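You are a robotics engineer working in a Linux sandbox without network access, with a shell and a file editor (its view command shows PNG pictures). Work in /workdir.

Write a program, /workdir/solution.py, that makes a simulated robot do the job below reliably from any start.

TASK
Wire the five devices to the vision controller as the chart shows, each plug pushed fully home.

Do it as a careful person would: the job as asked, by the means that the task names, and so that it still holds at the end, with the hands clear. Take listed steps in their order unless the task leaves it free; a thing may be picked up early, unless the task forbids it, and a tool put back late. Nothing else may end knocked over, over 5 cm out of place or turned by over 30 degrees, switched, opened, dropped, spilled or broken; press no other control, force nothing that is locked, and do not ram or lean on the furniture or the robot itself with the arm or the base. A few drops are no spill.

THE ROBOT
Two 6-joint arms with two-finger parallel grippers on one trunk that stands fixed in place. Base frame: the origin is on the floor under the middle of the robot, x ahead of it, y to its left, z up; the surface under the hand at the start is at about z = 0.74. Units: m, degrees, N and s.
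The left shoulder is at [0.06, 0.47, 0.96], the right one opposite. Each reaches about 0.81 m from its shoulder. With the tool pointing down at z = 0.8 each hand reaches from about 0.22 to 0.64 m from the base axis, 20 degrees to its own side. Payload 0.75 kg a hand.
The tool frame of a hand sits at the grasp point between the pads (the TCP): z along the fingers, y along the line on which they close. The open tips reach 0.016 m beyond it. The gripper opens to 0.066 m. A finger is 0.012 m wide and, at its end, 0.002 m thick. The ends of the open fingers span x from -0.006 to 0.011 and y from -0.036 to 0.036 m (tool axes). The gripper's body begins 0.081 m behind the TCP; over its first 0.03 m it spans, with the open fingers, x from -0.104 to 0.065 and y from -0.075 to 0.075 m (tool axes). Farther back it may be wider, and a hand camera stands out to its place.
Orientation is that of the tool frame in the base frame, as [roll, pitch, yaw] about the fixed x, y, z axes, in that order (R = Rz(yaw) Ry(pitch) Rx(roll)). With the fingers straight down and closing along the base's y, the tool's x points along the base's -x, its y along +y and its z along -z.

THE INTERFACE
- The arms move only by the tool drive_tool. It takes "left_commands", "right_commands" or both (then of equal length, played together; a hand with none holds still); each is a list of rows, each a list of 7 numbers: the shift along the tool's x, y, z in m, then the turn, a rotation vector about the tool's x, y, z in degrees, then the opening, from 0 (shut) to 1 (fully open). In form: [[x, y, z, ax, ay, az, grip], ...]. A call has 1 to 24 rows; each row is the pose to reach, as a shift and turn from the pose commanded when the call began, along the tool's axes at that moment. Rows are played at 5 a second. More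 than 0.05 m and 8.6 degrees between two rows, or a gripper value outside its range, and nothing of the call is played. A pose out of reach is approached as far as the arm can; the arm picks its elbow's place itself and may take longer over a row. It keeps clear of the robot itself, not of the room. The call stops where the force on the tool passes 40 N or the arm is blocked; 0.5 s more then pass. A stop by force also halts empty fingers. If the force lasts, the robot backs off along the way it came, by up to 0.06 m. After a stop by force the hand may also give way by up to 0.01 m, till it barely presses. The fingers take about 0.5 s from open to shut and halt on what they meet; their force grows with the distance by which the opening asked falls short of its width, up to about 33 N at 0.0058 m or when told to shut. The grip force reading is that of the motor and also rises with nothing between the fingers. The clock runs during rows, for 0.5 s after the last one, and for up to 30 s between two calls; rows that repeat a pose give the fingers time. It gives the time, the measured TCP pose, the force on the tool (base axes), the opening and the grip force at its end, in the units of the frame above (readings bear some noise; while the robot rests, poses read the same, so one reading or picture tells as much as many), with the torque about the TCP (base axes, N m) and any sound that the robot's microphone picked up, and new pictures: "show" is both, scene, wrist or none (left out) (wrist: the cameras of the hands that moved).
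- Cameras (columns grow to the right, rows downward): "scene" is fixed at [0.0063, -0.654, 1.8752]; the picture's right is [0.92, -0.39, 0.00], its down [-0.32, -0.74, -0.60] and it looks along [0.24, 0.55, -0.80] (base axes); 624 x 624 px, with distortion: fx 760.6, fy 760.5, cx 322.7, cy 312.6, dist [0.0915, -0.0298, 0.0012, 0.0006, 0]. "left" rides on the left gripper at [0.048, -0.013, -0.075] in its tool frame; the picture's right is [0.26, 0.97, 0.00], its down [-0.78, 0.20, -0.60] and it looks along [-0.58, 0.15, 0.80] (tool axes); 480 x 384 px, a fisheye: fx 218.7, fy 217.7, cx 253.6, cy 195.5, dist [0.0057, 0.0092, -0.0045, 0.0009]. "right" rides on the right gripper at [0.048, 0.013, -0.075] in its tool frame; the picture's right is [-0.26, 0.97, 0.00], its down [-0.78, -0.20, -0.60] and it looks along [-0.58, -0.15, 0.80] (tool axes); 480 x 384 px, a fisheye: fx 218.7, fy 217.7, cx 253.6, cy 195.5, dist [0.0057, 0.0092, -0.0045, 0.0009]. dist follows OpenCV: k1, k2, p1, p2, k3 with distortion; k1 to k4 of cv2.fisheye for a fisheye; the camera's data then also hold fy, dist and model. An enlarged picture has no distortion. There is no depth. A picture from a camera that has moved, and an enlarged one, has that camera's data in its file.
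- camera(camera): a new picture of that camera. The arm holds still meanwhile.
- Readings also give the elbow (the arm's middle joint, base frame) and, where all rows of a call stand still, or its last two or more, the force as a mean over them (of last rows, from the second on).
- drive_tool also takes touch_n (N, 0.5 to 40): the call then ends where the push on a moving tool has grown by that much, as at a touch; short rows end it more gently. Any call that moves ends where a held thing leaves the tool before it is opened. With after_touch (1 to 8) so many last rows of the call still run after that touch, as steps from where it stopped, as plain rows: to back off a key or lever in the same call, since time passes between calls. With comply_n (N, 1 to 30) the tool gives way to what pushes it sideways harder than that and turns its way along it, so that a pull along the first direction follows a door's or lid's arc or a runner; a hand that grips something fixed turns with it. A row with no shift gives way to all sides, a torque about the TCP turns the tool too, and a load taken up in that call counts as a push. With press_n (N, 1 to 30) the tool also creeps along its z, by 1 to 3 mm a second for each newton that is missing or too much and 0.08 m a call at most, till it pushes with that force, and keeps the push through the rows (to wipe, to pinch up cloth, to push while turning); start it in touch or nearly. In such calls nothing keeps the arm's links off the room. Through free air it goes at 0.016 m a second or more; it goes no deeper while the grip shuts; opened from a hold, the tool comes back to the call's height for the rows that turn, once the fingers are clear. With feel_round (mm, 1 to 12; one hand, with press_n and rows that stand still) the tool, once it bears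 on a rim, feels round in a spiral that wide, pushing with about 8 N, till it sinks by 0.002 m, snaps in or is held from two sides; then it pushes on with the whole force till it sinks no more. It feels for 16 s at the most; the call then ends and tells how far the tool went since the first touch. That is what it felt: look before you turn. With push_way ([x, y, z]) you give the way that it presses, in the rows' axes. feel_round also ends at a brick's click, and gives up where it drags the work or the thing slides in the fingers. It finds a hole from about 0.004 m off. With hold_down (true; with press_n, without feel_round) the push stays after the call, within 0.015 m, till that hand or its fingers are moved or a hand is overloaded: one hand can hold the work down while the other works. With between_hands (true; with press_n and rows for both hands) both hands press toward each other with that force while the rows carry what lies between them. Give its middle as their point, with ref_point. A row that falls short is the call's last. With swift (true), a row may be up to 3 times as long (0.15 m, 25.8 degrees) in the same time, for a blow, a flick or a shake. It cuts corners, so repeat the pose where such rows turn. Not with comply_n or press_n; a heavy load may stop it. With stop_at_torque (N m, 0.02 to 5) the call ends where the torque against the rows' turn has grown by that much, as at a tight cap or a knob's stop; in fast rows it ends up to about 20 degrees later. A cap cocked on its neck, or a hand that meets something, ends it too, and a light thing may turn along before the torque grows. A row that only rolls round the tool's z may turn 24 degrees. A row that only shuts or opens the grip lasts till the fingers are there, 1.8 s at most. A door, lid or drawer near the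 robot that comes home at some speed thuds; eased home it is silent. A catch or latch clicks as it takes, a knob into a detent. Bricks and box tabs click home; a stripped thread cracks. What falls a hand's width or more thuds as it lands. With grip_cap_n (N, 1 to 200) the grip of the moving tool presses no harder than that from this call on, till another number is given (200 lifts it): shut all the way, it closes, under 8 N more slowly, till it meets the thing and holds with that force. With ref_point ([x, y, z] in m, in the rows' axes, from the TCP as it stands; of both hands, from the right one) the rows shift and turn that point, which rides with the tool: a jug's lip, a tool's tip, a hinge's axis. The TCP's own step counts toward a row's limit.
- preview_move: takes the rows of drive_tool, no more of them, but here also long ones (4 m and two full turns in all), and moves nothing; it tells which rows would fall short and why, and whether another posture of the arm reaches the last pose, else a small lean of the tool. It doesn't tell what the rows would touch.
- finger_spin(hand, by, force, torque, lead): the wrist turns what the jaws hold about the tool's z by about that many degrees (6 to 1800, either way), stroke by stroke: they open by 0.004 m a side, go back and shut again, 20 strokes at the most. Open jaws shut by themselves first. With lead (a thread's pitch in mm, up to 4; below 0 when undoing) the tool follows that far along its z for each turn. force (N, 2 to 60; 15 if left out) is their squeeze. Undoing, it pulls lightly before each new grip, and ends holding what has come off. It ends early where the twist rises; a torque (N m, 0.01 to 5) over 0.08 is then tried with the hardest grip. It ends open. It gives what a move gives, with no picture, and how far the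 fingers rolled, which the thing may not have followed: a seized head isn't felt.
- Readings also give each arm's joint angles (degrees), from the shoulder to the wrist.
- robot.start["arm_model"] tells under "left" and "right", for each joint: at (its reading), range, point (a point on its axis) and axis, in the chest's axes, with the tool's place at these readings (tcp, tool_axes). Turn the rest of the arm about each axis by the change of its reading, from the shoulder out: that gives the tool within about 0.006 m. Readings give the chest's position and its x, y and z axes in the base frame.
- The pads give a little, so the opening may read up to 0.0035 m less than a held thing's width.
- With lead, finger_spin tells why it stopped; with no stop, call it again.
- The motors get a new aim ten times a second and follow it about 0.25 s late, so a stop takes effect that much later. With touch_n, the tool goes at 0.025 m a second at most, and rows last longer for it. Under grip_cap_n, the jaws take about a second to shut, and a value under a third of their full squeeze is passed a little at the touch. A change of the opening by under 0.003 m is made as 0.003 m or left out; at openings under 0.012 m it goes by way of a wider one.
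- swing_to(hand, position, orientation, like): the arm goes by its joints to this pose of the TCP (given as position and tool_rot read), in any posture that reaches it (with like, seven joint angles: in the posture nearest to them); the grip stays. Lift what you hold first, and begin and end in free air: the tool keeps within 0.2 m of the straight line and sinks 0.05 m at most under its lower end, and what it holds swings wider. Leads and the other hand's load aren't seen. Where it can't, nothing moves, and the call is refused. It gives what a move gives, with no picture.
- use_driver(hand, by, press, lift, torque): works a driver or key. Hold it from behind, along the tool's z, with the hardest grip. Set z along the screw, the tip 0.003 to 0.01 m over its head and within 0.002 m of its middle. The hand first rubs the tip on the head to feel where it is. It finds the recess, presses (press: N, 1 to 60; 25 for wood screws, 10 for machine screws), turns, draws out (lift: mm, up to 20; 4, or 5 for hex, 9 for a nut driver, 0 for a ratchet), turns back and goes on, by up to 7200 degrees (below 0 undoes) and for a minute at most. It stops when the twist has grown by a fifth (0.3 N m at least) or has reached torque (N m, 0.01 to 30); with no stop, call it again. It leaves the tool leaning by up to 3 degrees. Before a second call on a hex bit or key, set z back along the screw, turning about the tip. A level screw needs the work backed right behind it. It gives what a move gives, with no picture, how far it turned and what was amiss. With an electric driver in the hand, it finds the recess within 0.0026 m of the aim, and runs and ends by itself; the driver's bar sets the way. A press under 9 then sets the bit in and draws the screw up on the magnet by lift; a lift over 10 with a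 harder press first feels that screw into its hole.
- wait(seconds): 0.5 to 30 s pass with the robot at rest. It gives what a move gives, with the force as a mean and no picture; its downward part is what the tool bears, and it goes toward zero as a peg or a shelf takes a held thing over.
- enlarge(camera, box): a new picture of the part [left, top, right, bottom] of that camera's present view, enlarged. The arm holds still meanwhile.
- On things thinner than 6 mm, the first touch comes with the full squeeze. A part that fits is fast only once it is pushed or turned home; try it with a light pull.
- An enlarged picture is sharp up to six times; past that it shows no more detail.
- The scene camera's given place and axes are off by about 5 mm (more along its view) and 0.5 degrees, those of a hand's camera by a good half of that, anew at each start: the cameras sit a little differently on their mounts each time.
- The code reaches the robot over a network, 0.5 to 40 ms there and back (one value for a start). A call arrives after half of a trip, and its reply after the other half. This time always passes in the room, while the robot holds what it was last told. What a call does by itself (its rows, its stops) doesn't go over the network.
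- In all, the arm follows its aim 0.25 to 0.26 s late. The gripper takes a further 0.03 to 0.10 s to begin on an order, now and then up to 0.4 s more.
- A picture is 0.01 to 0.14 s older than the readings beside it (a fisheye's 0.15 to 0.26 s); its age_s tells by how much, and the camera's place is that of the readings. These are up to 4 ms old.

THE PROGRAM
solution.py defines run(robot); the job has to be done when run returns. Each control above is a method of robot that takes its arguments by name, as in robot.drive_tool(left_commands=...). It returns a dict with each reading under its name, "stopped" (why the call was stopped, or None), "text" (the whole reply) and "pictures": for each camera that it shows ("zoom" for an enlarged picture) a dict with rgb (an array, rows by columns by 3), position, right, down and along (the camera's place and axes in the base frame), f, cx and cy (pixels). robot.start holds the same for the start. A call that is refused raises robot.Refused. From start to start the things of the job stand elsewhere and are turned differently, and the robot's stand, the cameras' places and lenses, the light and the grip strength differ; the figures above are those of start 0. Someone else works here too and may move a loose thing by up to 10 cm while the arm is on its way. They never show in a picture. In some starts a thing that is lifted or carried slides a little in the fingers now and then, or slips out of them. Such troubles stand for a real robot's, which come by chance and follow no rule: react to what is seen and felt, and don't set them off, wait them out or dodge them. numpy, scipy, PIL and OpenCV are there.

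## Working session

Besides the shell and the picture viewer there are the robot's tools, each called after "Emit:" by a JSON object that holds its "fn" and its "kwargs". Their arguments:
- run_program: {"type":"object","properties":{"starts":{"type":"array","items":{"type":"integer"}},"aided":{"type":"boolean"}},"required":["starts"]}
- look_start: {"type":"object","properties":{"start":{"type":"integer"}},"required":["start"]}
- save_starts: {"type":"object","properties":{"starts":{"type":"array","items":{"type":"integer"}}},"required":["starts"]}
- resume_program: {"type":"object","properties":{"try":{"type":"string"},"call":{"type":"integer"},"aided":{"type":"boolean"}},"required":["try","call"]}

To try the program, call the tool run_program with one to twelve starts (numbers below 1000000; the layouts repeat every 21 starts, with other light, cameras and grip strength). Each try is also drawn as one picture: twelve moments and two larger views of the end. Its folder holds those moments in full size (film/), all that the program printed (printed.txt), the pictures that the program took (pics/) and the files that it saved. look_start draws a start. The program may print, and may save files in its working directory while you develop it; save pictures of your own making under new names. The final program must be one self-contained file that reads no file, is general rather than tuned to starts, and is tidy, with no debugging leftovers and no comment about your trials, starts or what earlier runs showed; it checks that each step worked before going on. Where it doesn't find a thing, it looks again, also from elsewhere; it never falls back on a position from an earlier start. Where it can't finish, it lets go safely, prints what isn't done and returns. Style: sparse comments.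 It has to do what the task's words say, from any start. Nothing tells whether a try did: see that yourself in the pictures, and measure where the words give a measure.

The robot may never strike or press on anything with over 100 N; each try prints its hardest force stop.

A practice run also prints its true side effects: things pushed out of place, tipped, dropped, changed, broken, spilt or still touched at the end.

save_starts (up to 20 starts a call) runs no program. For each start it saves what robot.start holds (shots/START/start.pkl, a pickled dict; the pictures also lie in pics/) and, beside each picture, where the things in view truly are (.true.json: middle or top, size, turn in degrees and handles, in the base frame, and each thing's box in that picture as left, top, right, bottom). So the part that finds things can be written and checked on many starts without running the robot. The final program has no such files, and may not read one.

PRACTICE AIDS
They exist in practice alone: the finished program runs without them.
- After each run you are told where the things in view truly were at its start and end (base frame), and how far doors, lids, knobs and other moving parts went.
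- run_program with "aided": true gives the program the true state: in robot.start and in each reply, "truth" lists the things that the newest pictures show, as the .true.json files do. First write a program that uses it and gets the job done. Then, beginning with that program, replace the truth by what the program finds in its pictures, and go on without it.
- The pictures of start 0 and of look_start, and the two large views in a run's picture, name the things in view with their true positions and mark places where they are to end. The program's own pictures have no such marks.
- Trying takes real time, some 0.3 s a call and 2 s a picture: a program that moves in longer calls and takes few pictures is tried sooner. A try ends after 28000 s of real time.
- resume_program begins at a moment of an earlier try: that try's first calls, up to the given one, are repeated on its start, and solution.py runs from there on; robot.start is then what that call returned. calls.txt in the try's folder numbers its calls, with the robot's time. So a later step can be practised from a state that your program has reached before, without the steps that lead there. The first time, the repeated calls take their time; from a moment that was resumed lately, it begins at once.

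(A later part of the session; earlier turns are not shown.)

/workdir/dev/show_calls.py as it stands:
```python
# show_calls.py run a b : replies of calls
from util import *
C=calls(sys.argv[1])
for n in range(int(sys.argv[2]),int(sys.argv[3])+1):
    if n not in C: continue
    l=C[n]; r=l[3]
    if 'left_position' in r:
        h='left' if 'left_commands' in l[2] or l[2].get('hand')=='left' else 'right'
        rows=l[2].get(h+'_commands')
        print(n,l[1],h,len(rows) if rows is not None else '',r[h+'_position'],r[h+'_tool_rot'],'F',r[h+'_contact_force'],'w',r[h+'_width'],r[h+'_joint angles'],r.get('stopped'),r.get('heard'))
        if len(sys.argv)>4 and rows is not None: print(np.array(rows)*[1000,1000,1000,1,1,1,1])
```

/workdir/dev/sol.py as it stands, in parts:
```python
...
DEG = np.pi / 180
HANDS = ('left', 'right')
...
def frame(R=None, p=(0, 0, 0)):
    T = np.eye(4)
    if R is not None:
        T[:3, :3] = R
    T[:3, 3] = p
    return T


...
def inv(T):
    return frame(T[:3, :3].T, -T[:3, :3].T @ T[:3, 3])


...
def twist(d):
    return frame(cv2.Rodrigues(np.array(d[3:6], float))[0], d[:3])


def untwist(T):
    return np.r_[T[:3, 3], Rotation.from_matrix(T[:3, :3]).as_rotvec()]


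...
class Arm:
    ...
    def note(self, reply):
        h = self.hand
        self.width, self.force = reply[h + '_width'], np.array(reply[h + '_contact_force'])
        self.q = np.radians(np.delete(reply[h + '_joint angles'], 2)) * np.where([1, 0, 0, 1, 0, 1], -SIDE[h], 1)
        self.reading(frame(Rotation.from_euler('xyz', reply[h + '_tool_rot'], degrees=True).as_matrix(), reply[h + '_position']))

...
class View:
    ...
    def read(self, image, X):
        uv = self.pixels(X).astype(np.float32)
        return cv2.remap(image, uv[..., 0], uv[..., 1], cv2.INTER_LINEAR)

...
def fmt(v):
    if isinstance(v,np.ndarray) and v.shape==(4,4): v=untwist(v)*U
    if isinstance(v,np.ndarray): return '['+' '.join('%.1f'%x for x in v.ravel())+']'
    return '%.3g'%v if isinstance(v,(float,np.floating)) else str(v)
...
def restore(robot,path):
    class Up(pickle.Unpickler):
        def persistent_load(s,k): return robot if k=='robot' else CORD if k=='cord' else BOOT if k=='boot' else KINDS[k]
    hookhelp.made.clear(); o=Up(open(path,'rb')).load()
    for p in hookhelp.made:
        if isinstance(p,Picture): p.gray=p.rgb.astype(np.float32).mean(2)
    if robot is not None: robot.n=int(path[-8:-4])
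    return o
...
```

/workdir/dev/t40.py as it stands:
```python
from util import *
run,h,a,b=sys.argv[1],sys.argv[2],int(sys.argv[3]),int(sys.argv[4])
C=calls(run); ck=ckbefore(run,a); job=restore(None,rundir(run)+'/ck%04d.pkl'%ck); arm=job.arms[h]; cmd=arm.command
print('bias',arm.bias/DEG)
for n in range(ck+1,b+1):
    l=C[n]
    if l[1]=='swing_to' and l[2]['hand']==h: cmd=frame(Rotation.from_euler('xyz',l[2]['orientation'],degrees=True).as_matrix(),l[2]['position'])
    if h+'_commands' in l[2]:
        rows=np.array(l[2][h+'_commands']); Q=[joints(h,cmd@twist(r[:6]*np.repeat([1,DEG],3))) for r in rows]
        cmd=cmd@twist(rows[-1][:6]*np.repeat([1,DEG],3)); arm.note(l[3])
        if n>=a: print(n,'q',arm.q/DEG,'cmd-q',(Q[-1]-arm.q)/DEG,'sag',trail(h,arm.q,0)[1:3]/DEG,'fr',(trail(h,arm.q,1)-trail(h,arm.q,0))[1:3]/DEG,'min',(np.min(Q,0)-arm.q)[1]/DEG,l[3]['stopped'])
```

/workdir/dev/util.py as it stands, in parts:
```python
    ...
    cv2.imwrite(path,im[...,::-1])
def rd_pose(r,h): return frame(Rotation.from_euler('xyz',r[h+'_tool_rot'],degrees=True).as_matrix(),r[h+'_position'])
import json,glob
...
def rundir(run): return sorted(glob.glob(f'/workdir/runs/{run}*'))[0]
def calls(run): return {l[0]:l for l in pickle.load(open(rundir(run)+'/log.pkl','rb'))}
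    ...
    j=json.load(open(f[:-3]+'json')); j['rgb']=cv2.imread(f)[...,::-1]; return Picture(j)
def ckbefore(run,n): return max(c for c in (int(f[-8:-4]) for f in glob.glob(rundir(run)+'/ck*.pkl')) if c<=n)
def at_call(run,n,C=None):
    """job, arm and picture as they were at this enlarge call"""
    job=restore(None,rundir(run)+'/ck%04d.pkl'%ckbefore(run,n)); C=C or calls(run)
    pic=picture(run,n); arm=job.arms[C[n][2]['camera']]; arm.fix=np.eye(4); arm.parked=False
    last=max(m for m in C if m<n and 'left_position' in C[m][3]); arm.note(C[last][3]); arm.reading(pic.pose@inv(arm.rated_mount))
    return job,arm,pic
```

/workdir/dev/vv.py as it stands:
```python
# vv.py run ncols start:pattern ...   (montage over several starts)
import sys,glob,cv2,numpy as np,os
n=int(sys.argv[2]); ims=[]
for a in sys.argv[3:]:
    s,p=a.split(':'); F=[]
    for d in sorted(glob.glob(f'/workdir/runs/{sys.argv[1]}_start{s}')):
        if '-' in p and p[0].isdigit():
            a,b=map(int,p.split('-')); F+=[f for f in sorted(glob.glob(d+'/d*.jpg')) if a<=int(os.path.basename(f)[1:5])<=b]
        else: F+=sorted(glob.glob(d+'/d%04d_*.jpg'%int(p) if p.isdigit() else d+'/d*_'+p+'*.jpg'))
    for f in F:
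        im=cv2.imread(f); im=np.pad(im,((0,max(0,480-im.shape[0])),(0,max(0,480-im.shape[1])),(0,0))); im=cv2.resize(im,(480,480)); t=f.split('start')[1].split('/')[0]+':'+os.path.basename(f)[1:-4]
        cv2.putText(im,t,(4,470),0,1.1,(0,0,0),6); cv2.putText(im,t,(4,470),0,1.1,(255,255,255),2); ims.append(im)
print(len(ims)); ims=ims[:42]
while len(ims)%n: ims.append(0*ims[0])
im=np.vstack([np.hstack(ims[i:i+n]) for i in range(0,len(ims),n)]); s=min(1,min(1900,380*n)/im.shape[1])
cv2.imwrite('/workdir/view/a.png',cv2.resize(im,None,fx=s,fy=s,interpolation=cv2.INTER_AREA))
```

```bash
cd /workdir/dev; python3 t40.py 027_start31 left 293 304 | cut -c1-120;  python3 t40.py 027_start32 left 314 325| cut -c1-120; python3 t40.py 027_start29 left 283 335| cut -c1-120; grep -n "STOP\|REFUSED\|anchored" ../runs/027_start29/log.txt | cut -c1-150
```

```text
bias [ 0.12  0.02  0.07 -0.14 -0.08 -0.06]
293 q [-47.06  34.84  95.43 -42.72  48.58 103.36] cmd-q [-0.16 -1.68 -0.5  -0.31  0.1   0.12] sag [-1.09 -0.38] fr [0.8 
294 q [-54.14  40.13  75.46  11.54  40.3  -40.88] cmd-q [-0.18  0.08 -1.65  0.22 -0.27 -0.21] sag [-1.26 -0.48] fr [0.91
295 q [-55.78  46.55  70.47  24.65  37.89 -75.25] cmd-q [-0.17  0.08 -1.32  0.03  0.27 -0.08] sag [-1.31 -0.48] fr [0.94
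297 q [-54.12  51.52  64.86  22.84  38.61 -73.05] cmd-q [ 0.13  0.19 -2.18 -0.55  0.57  0.56] sag [-1.35 -0.48] fr [0.97
299 q [-53.01  53.05  61.41  20.19  40.14 -69.99] cmd-q [-0.04  0.02 -1.79  0.15  0.32 -0.06] sag [-1.37 -0.49] fr [0.98
301 q [-52.94  53.2   61.17  20.51  39.83 -70.32] cmd-q [ 0.06  0.14 -2.11 -0.17  0.67  0.46] sag [-1.37 -0.49] fr [0.98
302 q [-52.57  54.05  59.53  19.55  41.05 -68.95] cmd-q [ 0.08 -0.05 -1.67  0.09  0.16  0.29] sag [-1.38 -0.49] fr [0.99
303 q [-52.54  54.14  59.3   19.49  41.14 -68.56] cmd-q [ 1.14  0.1  -2.09  0.09  0.23  0.29] sag [-1.38 -0.49] fr [0.99
304 q [-52.26  54.45  58.49  19.29  41.27 -68.  ] cmd-q [ 1.95  0.03 -1.94  0.24  0.27  0.11] sag [-1.39 -0.49] fr [0.99
bias [ 0.19 -0.15  0.01 -0.13  0.16  0.14]
314 q [-55.54  47.85  67.51  16.5   37.92 -68.9 ] cmd-q [-0.   -0.97  0.03 -0.03 -0.11  0.34] sag [-1.33 -0.49] fr [0.96
316 q [-53.73  51.82  63.21  15.61  37.5  -65.85] cmd-q [ 0.11 -1.   -0.05 -0.15 -0.67  0.19] sag [-1.36 -0.49] fr [0.98
318 q [-53.04  52.8   61.7   14.66  37.36 -64.58] cmd-q [ 0.27 -0.96 -0.42 -0.48  0.22  0.71] sag [-1.37 -0.49] fr [0.98
320 q [-52.63  53.12  60.34  13.7   38.85 -63.27] cmd-q [ 0.22 -1.04  0.21 -0.15 -0.56  0.15] sag [-1.38 -0.49] fr [0.99
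321 q [-52.48  52.75  61.52  13.68  37.57 -63.3 ] cmd-q [ 0.04 -0.74 -0.43  0.14  0.06 -0.29] sag [-1.37 -0.49] fr [0.98
322 q [-52.66  53.14  60.97  14.06  37.98 -63.9 ] cmd-q [ 0.05 -0.88 -0.38  0.04  0.14 -0.12] sag [-1.38 -0.49] fr [0.98
323 q [-52.83  53.04  61.13  14.26  37.9  -64.1 ] cmd-q [ 0.22 -0.87 -0.55 -0.22  0.33  0.18] sag [-1.38 -0.49] fr [0.98
324 q [-52.41  53.65  59.81  13.95  38.62 -63.56] cmd-q [ 0.27 -0.93 -0.51 -0.53  0.26  0.61] sag [-1.38 -0.49] fr [0.99
325 q [-52.17  53.97  58.85  13.53  39.39 -62.87] cmd-q [ 1.14 -1.01 -0.2  -0.14 -0.32  0.26] sag [-1.39 -0.5 ] fr [0.99
bias [ 0.06  0.59 -0.89 -0.01  0.16  0.28]
287 q [-50.44  48.75  65.08 -25.05  65.94  87.92] cmd-q [ 0.28  0.35 -2.35  0.12  1.39 -0.31] sag [-1.28 -0.44] fr [0.93
289 q [-50.19  52.39  65.44 -26.23  62.01  87.85] cmd-q [ 0.44  0.18 -2.45  0.27  0.85 -0.3 ] sag [-1.29 -0.43] fr [0.93
291 q [-49.82  53.5   64.87 -26.54  60.56  88.56] cmd-q [ 0.23  0.75 -1.88  0.51  0.91  0.12] sag [-1.3  -0.43] fr [0.94
293 q [-49.8   53.52  64.77 -26.86  60.5   88.62] cmd-q [ 0.21  0.73 -1.78  0.84  0.97  0.06] sag [-1.3  -0.43] fr [0.94
294 q [-49.24  49.1   65.43 -25.51  65.08  86.47] cmd-q [ 0.43 -2.19 -1.19  0.06  0.5   0.05] sag [-1.28 -0.44] fr [0.93
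295 q [-44.12   5.62  61.44   2.32 114.44 -32.49] cmd-q [ 0.63 -0.14 -2.48  0.23  0.52  0.59] sag [-0.77 -0.43] fr [0.61
296 q [-44.06   5.59  61.42   2.32 114.49 -32.52] cmd-q [ 0.56 -0.11 -2.46  0.23  0.47  0.62] sag [-0.77 -0.43] fr [0.61
299 q [-50.09  46.84  69.94 -25.46  59.74  80.22] cmd-q [ 0.16 -0.12 -1.68 -0.08  0.67  0.12] sag [-1.27 -0.44] fr [0.91
301 q [-49.78  51.61  67.8  -26.68  59.35  86.94] cmd-q [ 0.42  0.32 -2.67  0.15  1.12 -0.07] sag [-1.28 -0.42] fr [0.93
303 q [-49.47  54.04  66.06 -26.75  59.27  87.53] cmd-q [ 0.29  0.03 -1.89  0.26  0.5  -0.17] sag [-1.3  -0.42] fr [0.93
304 q [-49.48  54.01  66.19 -26.54  59.08  87.43] cmd-q [ 0.31  0.06 -2.02  0.05  0.69 -0.07] sag [-1.3  -0.42] fr [0.93
305 q [-49.51  50.3   66.98 -25.52  61.7   85.04] cmd-q [ 0.25 -1.84 -1.73  0.19  1.45  0.09] sag [-1.28 -0.43] fr [0.93
306 q [-44.76  24.91 102.43  29.41  36.15 -59.03] cmd-q [ 0.54 -1.42 -1.19 -0.14  0.07  0.79] sag [-1.02 -0.42] fr [0.76
307 q [-44.24  28.03 105.29  34.69  33.95 -72.61] cmd-q [ 0.41 -0.3  -1.07 -0.28  0.02  0.89] sag [-1.01 -0.38] fr [0.75
309 q [-42.17  32.4  101.19  34.29  32.92 -70.94] cmd-q [ 0.64 -0.1  -1.89 -1.07  0.19  1.72] sag [-1.06 -0.38] fr [0.78
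311 q [-40.96  33.64  98.69  31.61  33.31 -67.59] cmd-q [ 0.42 -0.11 -1.96 -0.44  0.83  1.18] sag [-1.08 -0.39] fr [0.8 
313 q [-40.84  33.54  98.42  31.8   33.74 -67.44] cmd-q [ 0.41  0.13 -2.12 -0.45  0.92  1.37] sag [-1.08 -0.39] fr [0.8 
314 q [-40.91  33.9   98.25  31.97  34.12 -67.43] cmd-q [ 0.46 -0.   -1.95 -0.61  0.68  1.36] sag [-1.08 -0.39] fr [0.8 
315 q [-41.07  33.94  98.16  32.34  33.95 -68.14] cmd-q [ 0.67 -0.13 -1.87 -1.12  0.64  2.07] sag [-1.09 -0.39] fr [0.8 
316 q [-40.81  33.75  98.28  31.59  33.84 -67.71] cmd-q [ 0.6  -0.08 -1.99 -0.76  0.68  1.64] sag [-1.08 -0.39] fr [0.8 
317 q [-40.44  34.25  97.4   31.19  34.02 -66.93] cmd-q [ 0.51 -0.1  -1.97 -0.6   0.79  1.64] sag [-1.09 -0.39] fr [0.81
318 q [-40.42  34.53  96.56  30.99  34.54 -66.13] cmd-q [ 1.19 -0.22 -1.68 -0.47  0.35  1.23] sag [-1.1 -0.4] fr [0.81 0
319 q [-40.23  34.73  96.17  30.78  34.61 -65.47] cmd-q [ 2.39 -0.11 -2.39 -0.39  0.43  1.31] sag [-1.1 -0.4] fr [0.81 0
320 q [-39.98  35.09  95.53  30.81  34.63 -64.91] cmd-q [ 3.37 -0.36 -2.45 -0.33  0.43  1.14] sag [-1.11 -0.4 ] fr [0.82
321 q [-39.56  35.91  93.97  29.99  35.38 -63.63] cmd-q [ 4.05 -0.84 -1.91  0.31 -0.15  0.59] sag [-1.12 -0.4 ] fr [0.82
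322 q [-39.54  35.91  93.99  30.01  35.38 -63.92] cmd-q [ 1.83 -1.07 -1.72 -0.34  0.39  1.29] sag [-1.12 -0.4 ] fr [0.82
323 q [-38.85  35.91  93.82  29.98  35.38 -63.4 ] cmd-q [ 1.13 -1.07 -1.56 -0.31  0.39  0.77] sag [-1.12 -0.4 ] fr [0.83
324 q [-39.3   30.09  94.57  26.97  40.43 -60.49] cmd-q [ 0.27 -1.57 -1.34 -0.63  0.52  1.44] sag [-1.09 -0.43] fr [0.8 
326 q [-44.43   5.23  62.34   2.64 113.66 -32.5 ] cmd-q [ 0.73  0.26 -3.39 -0.27  1.31  0.93] sag [-0.77 -0.44] fr [0.6 
327 q [-44.4    5.28  61.75   2.44 114.31 -32.52] cmd-q [ 0.7   0.21 -2.8  -0.07  0.66  0.95] sag [-0.77 -0.44] fr [0.6 
330 q [-42.63  35.18  93.98 -37.19  48.18  90.77] cmd-q [ 0.36 -0.04 -0.99 -0.13  0.26  0.31] sag [-1.1  -0.39] fr [0.81
332 q [-42.6   39.13  96.05 -42.08  41.09  93.11] cmd-q [ 0.39 -0.31 -0.9   0.39  0.68 -0.29] sag [-1.1  -0.36] fr [0.81
334 q [-42.63  40.75  95.89 -43.41  40.01  94.58] cmd-q [ 0.52 -0.12 -1.67  0.35  0.62 -0.04] sag [-1.11 -0.35] fr [0.82
335 q [-42.62  40.91  95.52 -43.06  40.06  94.58] cmd-q [ 0.51 -0.28 -1.29  0.    0.58 -0.03] sag [-1.11 -0.35] fr [0.82
64:76 anchored [8.1 -0.6 -0.5 -0.7 1.8 0.3] F [-5.3 -4.0 -1.7] w 17.1
94:107 anchored [0.7 4.1 -1.1 0.2 1.0 3.3] F [-5.5 -4.8 -0.2] w 16.8
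109:119 anchored [2.4 -1.1 0.2 0.6 2.0 4.3] F [-4.7 -5.9 -0.9] w 17.1
225:233 anchored [8.9 -1.0 -1.0 -0.0 3.3 0.2] F [-6.3 -6.3 -0.2] w 20
533:530 anchored [9.1 -0.5 -1.7 0.3 1.5 0.2] F [-7.0 8.3 -4.0] w 13.9
```

```bash
cd /workdir/dev; cat > t41.py <<'E'
from util import *
for run in sys.argv[1:]:
  C=calls(run); cks=sorted(int(f[-8:-4]) for f in glob.glob(rundir(run)+'/ck*.pkl'))
  for h in HANDS:
    job=restore(None,rundir(run)+'/ck%04d.pkl'%cks[0]); arm=job.arms[h]; cmd=arm.command; out=[]; k=0
    for n in range(cks[0]+1,max(C)):
        l=C[n]
        if l[1]=='swing_to' and l[2]['hand']==h: cmd=frame(Rotation.from_euler('xyz',l[2]['orientation'],degrees=True).as_matrix(),l[2]['position']); out.append('%d swing'%n); k=0
        if h+'_commands' in l[2]:
            rows=np.array(l[2][h+'_commands']); cmd=cmd@twist(rows[-1][:6]*np.repeat([1,DEG],3)); arm.note(l[3]); k+=1
            if len(rows)==1 and arm.read[2,3]>1.1: out.append('%d(%d) %s'%(n,k,fmt(untwist(inv(cmd)@arm.read)*U)))
    print(run,h); print('\n'.join(out))
E
python3 t41.py 027_start29 027_start31
```

```text
027_start29 left
53(11) [-0.9 -2.3 8.0 -0.9 0.8 0.1]
196(34) [-0.4 -0.3 10.9 -1.1 1.4 -0.2]
211(45) [0.6 -3.2 9.9 -0.8 1.1 -0.1]
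255(56) [1.0 -0.8 12.6 -1.3 1.7 -0.1]
296(63) [3.7 -3.3 12.2 -1.0 1.8 0.1]
327(86) [4.4 -2.6 11.8 -1.1 1.5 -0.2]
397(139) [3.2 -7.5 13.4 -0.9 1.4 0.1]
480(170) [-0.7 -4.2 18.2 -1.0 1.6 -0.2]
530 swing
540(9) [-4.0 -4.2 11.2 -0.9 1.5 0.1]
584(16) [-3.0 -2.2 10.1 -1.0 1.4 -0.1]
027_start29 right
76 swing
83(6) [-2.7 4.3 8.4 1.0 1.7 0.1]
107 swing
119 swing
129(9) [-6.9 0.7 11.4 0.9 1.9 0.2]
135(12) [-3.3 2.0 12.5 1.1 1.7 -0.0]
165(34) [-4.2 3.2 11.1 0.9 1.3 -0.0]
233 swing
240(6) [-2.7 3.0 11.7 0.8 1.8 -0.0]
284(27) [-3.4 1.4 13.5 1.1 1.7 0.1]
426(48) [-2.5 1.6 12.2 0.9 1.8 -0.3]
441(59) [-3.9 3.8 11.2 0.6 1.2 -0.1]
572(84) [-2.7 2.6 8.3 0.7 1.1 -0.2]
027_start31 left
53(11) [-3.8 -2.2 9.0 -0.4 1.2 0.0]
194(31) [-4.0 0.1 11.5 -1.0 1.9 -0.2]
209(42) [-3.1 -1.1 9.5 -0.7 1.6 0.0]
257(55) [-3.8 -1.1 12.0 -0.8 1.9 0.2]
313(77) [-3.2 -0.6 11.0 -0.8 2.0 -0.0]
329(89) [-2.4 -1.5 9.6 -0.9 1.8 -0.0]
359(111) [-4.8 -0.2 11.8 -0.9 1.7 -0.3]
365(114) [-4.5 -1.6 10.7 -1.0 2.0 -0.4]
382 swing
384(2) [-3.8 -1.7 11.3 -0.9 1.7 0.1]
392(7) [-3.8 -0.7 8.8 -0.6 1.4 -0.1]
432(23) [-4.1 -1.5 11.4 -0.5 1.5 -0.0]
440(28) [-4.7 -1.5 11.7 -0.8 1.8 -0.0]
476(56) [-4.6 -1.6 9.1 -0.7 1.2 -0.1]
494(70) [-3.6 -1.5 10.7 -0.6 1.6 0.0]
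523(91) [-3.2 -0.6 11.5 -0.8 1.8 -0.2]
557(98) [-4.8 -1.5 11.9 -0.8 1.6 -0.2]
027_start31 right
74 swing
81(6) [-3.6 0.2 10.8 0.9 1.8 0.1]
103 swing
110(6) [-3.8 2.6 12.1 0.9 1.6 0.1]
131 swing
138(6) [-3.0 1.8 11.0 0.9 1.7 0.1]
151(15) [-2.3 2.2 12.8 1.0 1.7 -0.2]
166(26) [-4.0 1.6 12.4 0.9 1.7 0.0]
233 swing
240(6) [-2.6 2.2 11.0 0.8 1.6 -0.2]
283(24) [-3.0 1.0 12.8 1.1 1.6 0.2]
424(40) [-0.5 2.3 12.8 1.1 1.6 0.1]
545(56) [-3.1 3.1 9.0 1.0 1.2 -0.3]
```

```bash
cd /workdir/dev; cat > t42.py <<'E'
from util import *
def drift(run,h,f):
    C=calls(run); cks=sorted(int(f[-8:-4]) for f in glob.glob(rundir(run)+'/ck*.pkl'))
    job=restore(None,rundir(run)+'/ck%04d.pkl'%cks[0]); arm=job.arms[h]; cmd=arm.command; out=[]
    for n in range(cks[0]+1,max(C)):
        l=C[n]
        if l[1]=='swing_to' and l[2]['hand']==h: break
        if h+'_commands' in l[2]:
            rows=np.array(l[2][h+'_commands']); cmd=cmd@twist(f(rows[-1][:6])*np.repeat([1,DEG],3)); arm.note(l[3])
            if len(rows)==1 and arm.read[2,3]>1.1: out.append(untwist(inv(cmd)@arm.read)*U)
    return np.array(out)
for run in ('027_start29','027_start31','027_start22'):
  for name,f in (('none',lambda r:r),('mm',lambda r:np.r_[np.round(r[:3],3),r[3:]]),('.1mm',lambda r:np.r_[np.round(r[:3],4),np.round(r[3:],1)])):
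    d=drift(run,'left',f); print(run,name,len(d),d.std(0))
E
python3 t42.py
```

```text
027_start29 none 8 [1.98 2.07 2.79 0.15 0.31 0.13]
027_start29 mm 8 [1.44 1.93 2.47 0.15 0.31 0.13]
027_start29 .1mm 8 [2.13 1.84 2.88 0.22 0.44 0.2 ]
027_start31 none 8 [0.72 0.71 1.07 0.17 0.25 0.19]
027_start31 mm 8 [1.41 1.9  1.16 0.17 0.25 0.19]
027_start31 .1mm 8 [1.49 0.59 1.4  0.22 0.23 0.28]
027_start22 none 14 [0.86 1.06 2.46 0.27 0.38 0.13]
027_start22 mm 14 [0.98 2.94 4.67 0.27 0.38 0.13]
027_start22 .1mm 14 [1.09 1.88 2.69 0.35 0.44 0.11]
```

```bash
cd /workdir/dev; python3 show_calls.py 027_start38 820 828 | cut -c1-200; cd ..; python3 dev/vv.py 027 4 38:821-829 24:137-150 37:222-236 24:409-416; awk '$2=="held" && $3<0.45{print FILENAME, $1,$3}' runs/027_start*/log.txt | sed 's/runs.027_start//;s/.log.txt//' | tr '\n' ';'
```

```text
820 drive_tool right 5 [0.4856, -0.2069, 0.8351] [175.8, 20.7, 168.7] F [-4.7, -3.5, 1.0] w 0.027 [36.5, 28.5, 0.0, 96.8, -19.6, 39.0, 60.6] None None
822 drive_tool right 3 [0.4983, -0.2102, 0.809] [176.1, 21.0, 168.4] F [-5.1, -3.3, 1.3] w 0.027 [35.5, 32.8, 0.0, 95.2, -21.1, 36.5, 61.7] None None
823 drive_tool right 4 [0.499, -0.2093, 0.7974] [176.0, 21.5, 168.5] F [-3.3, -1.9, 10.7] w 0.0266 [35.7, 34.3, 0.0, 95.4, -22.9, 34.6, 63.6] None None
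824 drive_tool right 3 [0.4973, -0.2096, 0.7915] [176.4, 21.1, 168.5] F [-1.9, -1.0, 1.3] w 0.0 [35.7, 34.9, 0.0, 95.4, -22.9, 34.5, 63.7] None pop
825 drive_tool right 4 [0.5081, -0.2199, 0.7962] [176.3, 21.5, 167.5] F [-3.5, -1.2, -5.4] w 0.0 [34.1, 34.8, 0.0, 94.7, -22.8, 34.9, 62.9] None None
826 drive_tool right 3 [0.5083, -0.2197, 0.7962] [176.3, 21.5, 167.5] F [-6.5, 0.3, 1.9] w 0.0 [34.1, 34.8, 0.0, 94.7, -22.7, 34.8, 62.8] None None
827 drive_tool right 2 [0.5078, -0.2286, 0.7957] [177.4, 21.0, 167.4] F [-14.8, -6.2, 13.5] w 0.0253 [33.4, 34.6, 0.0, 95.0, -22.7, 35.7, 62.3] None None
828 drive_tool right 4 [0.5005, -0.2254, 0.8362] [177.0, 20.7, 167.9] F [6.1, 3.8, -2.8] w 0.027 [34.0, 29.2, 0.0, 95.3, -19.7, 40.4, 58.9] None None
9
24 411 0.287;24 414 0.199;24 416 0.31;24 419 0.0897;24 422 0.172;24 424 0.137;24 428 0.123;24 431 0.206;24 433 0.163;24 436 0.177;31 376 0.168;37 570 0;
```

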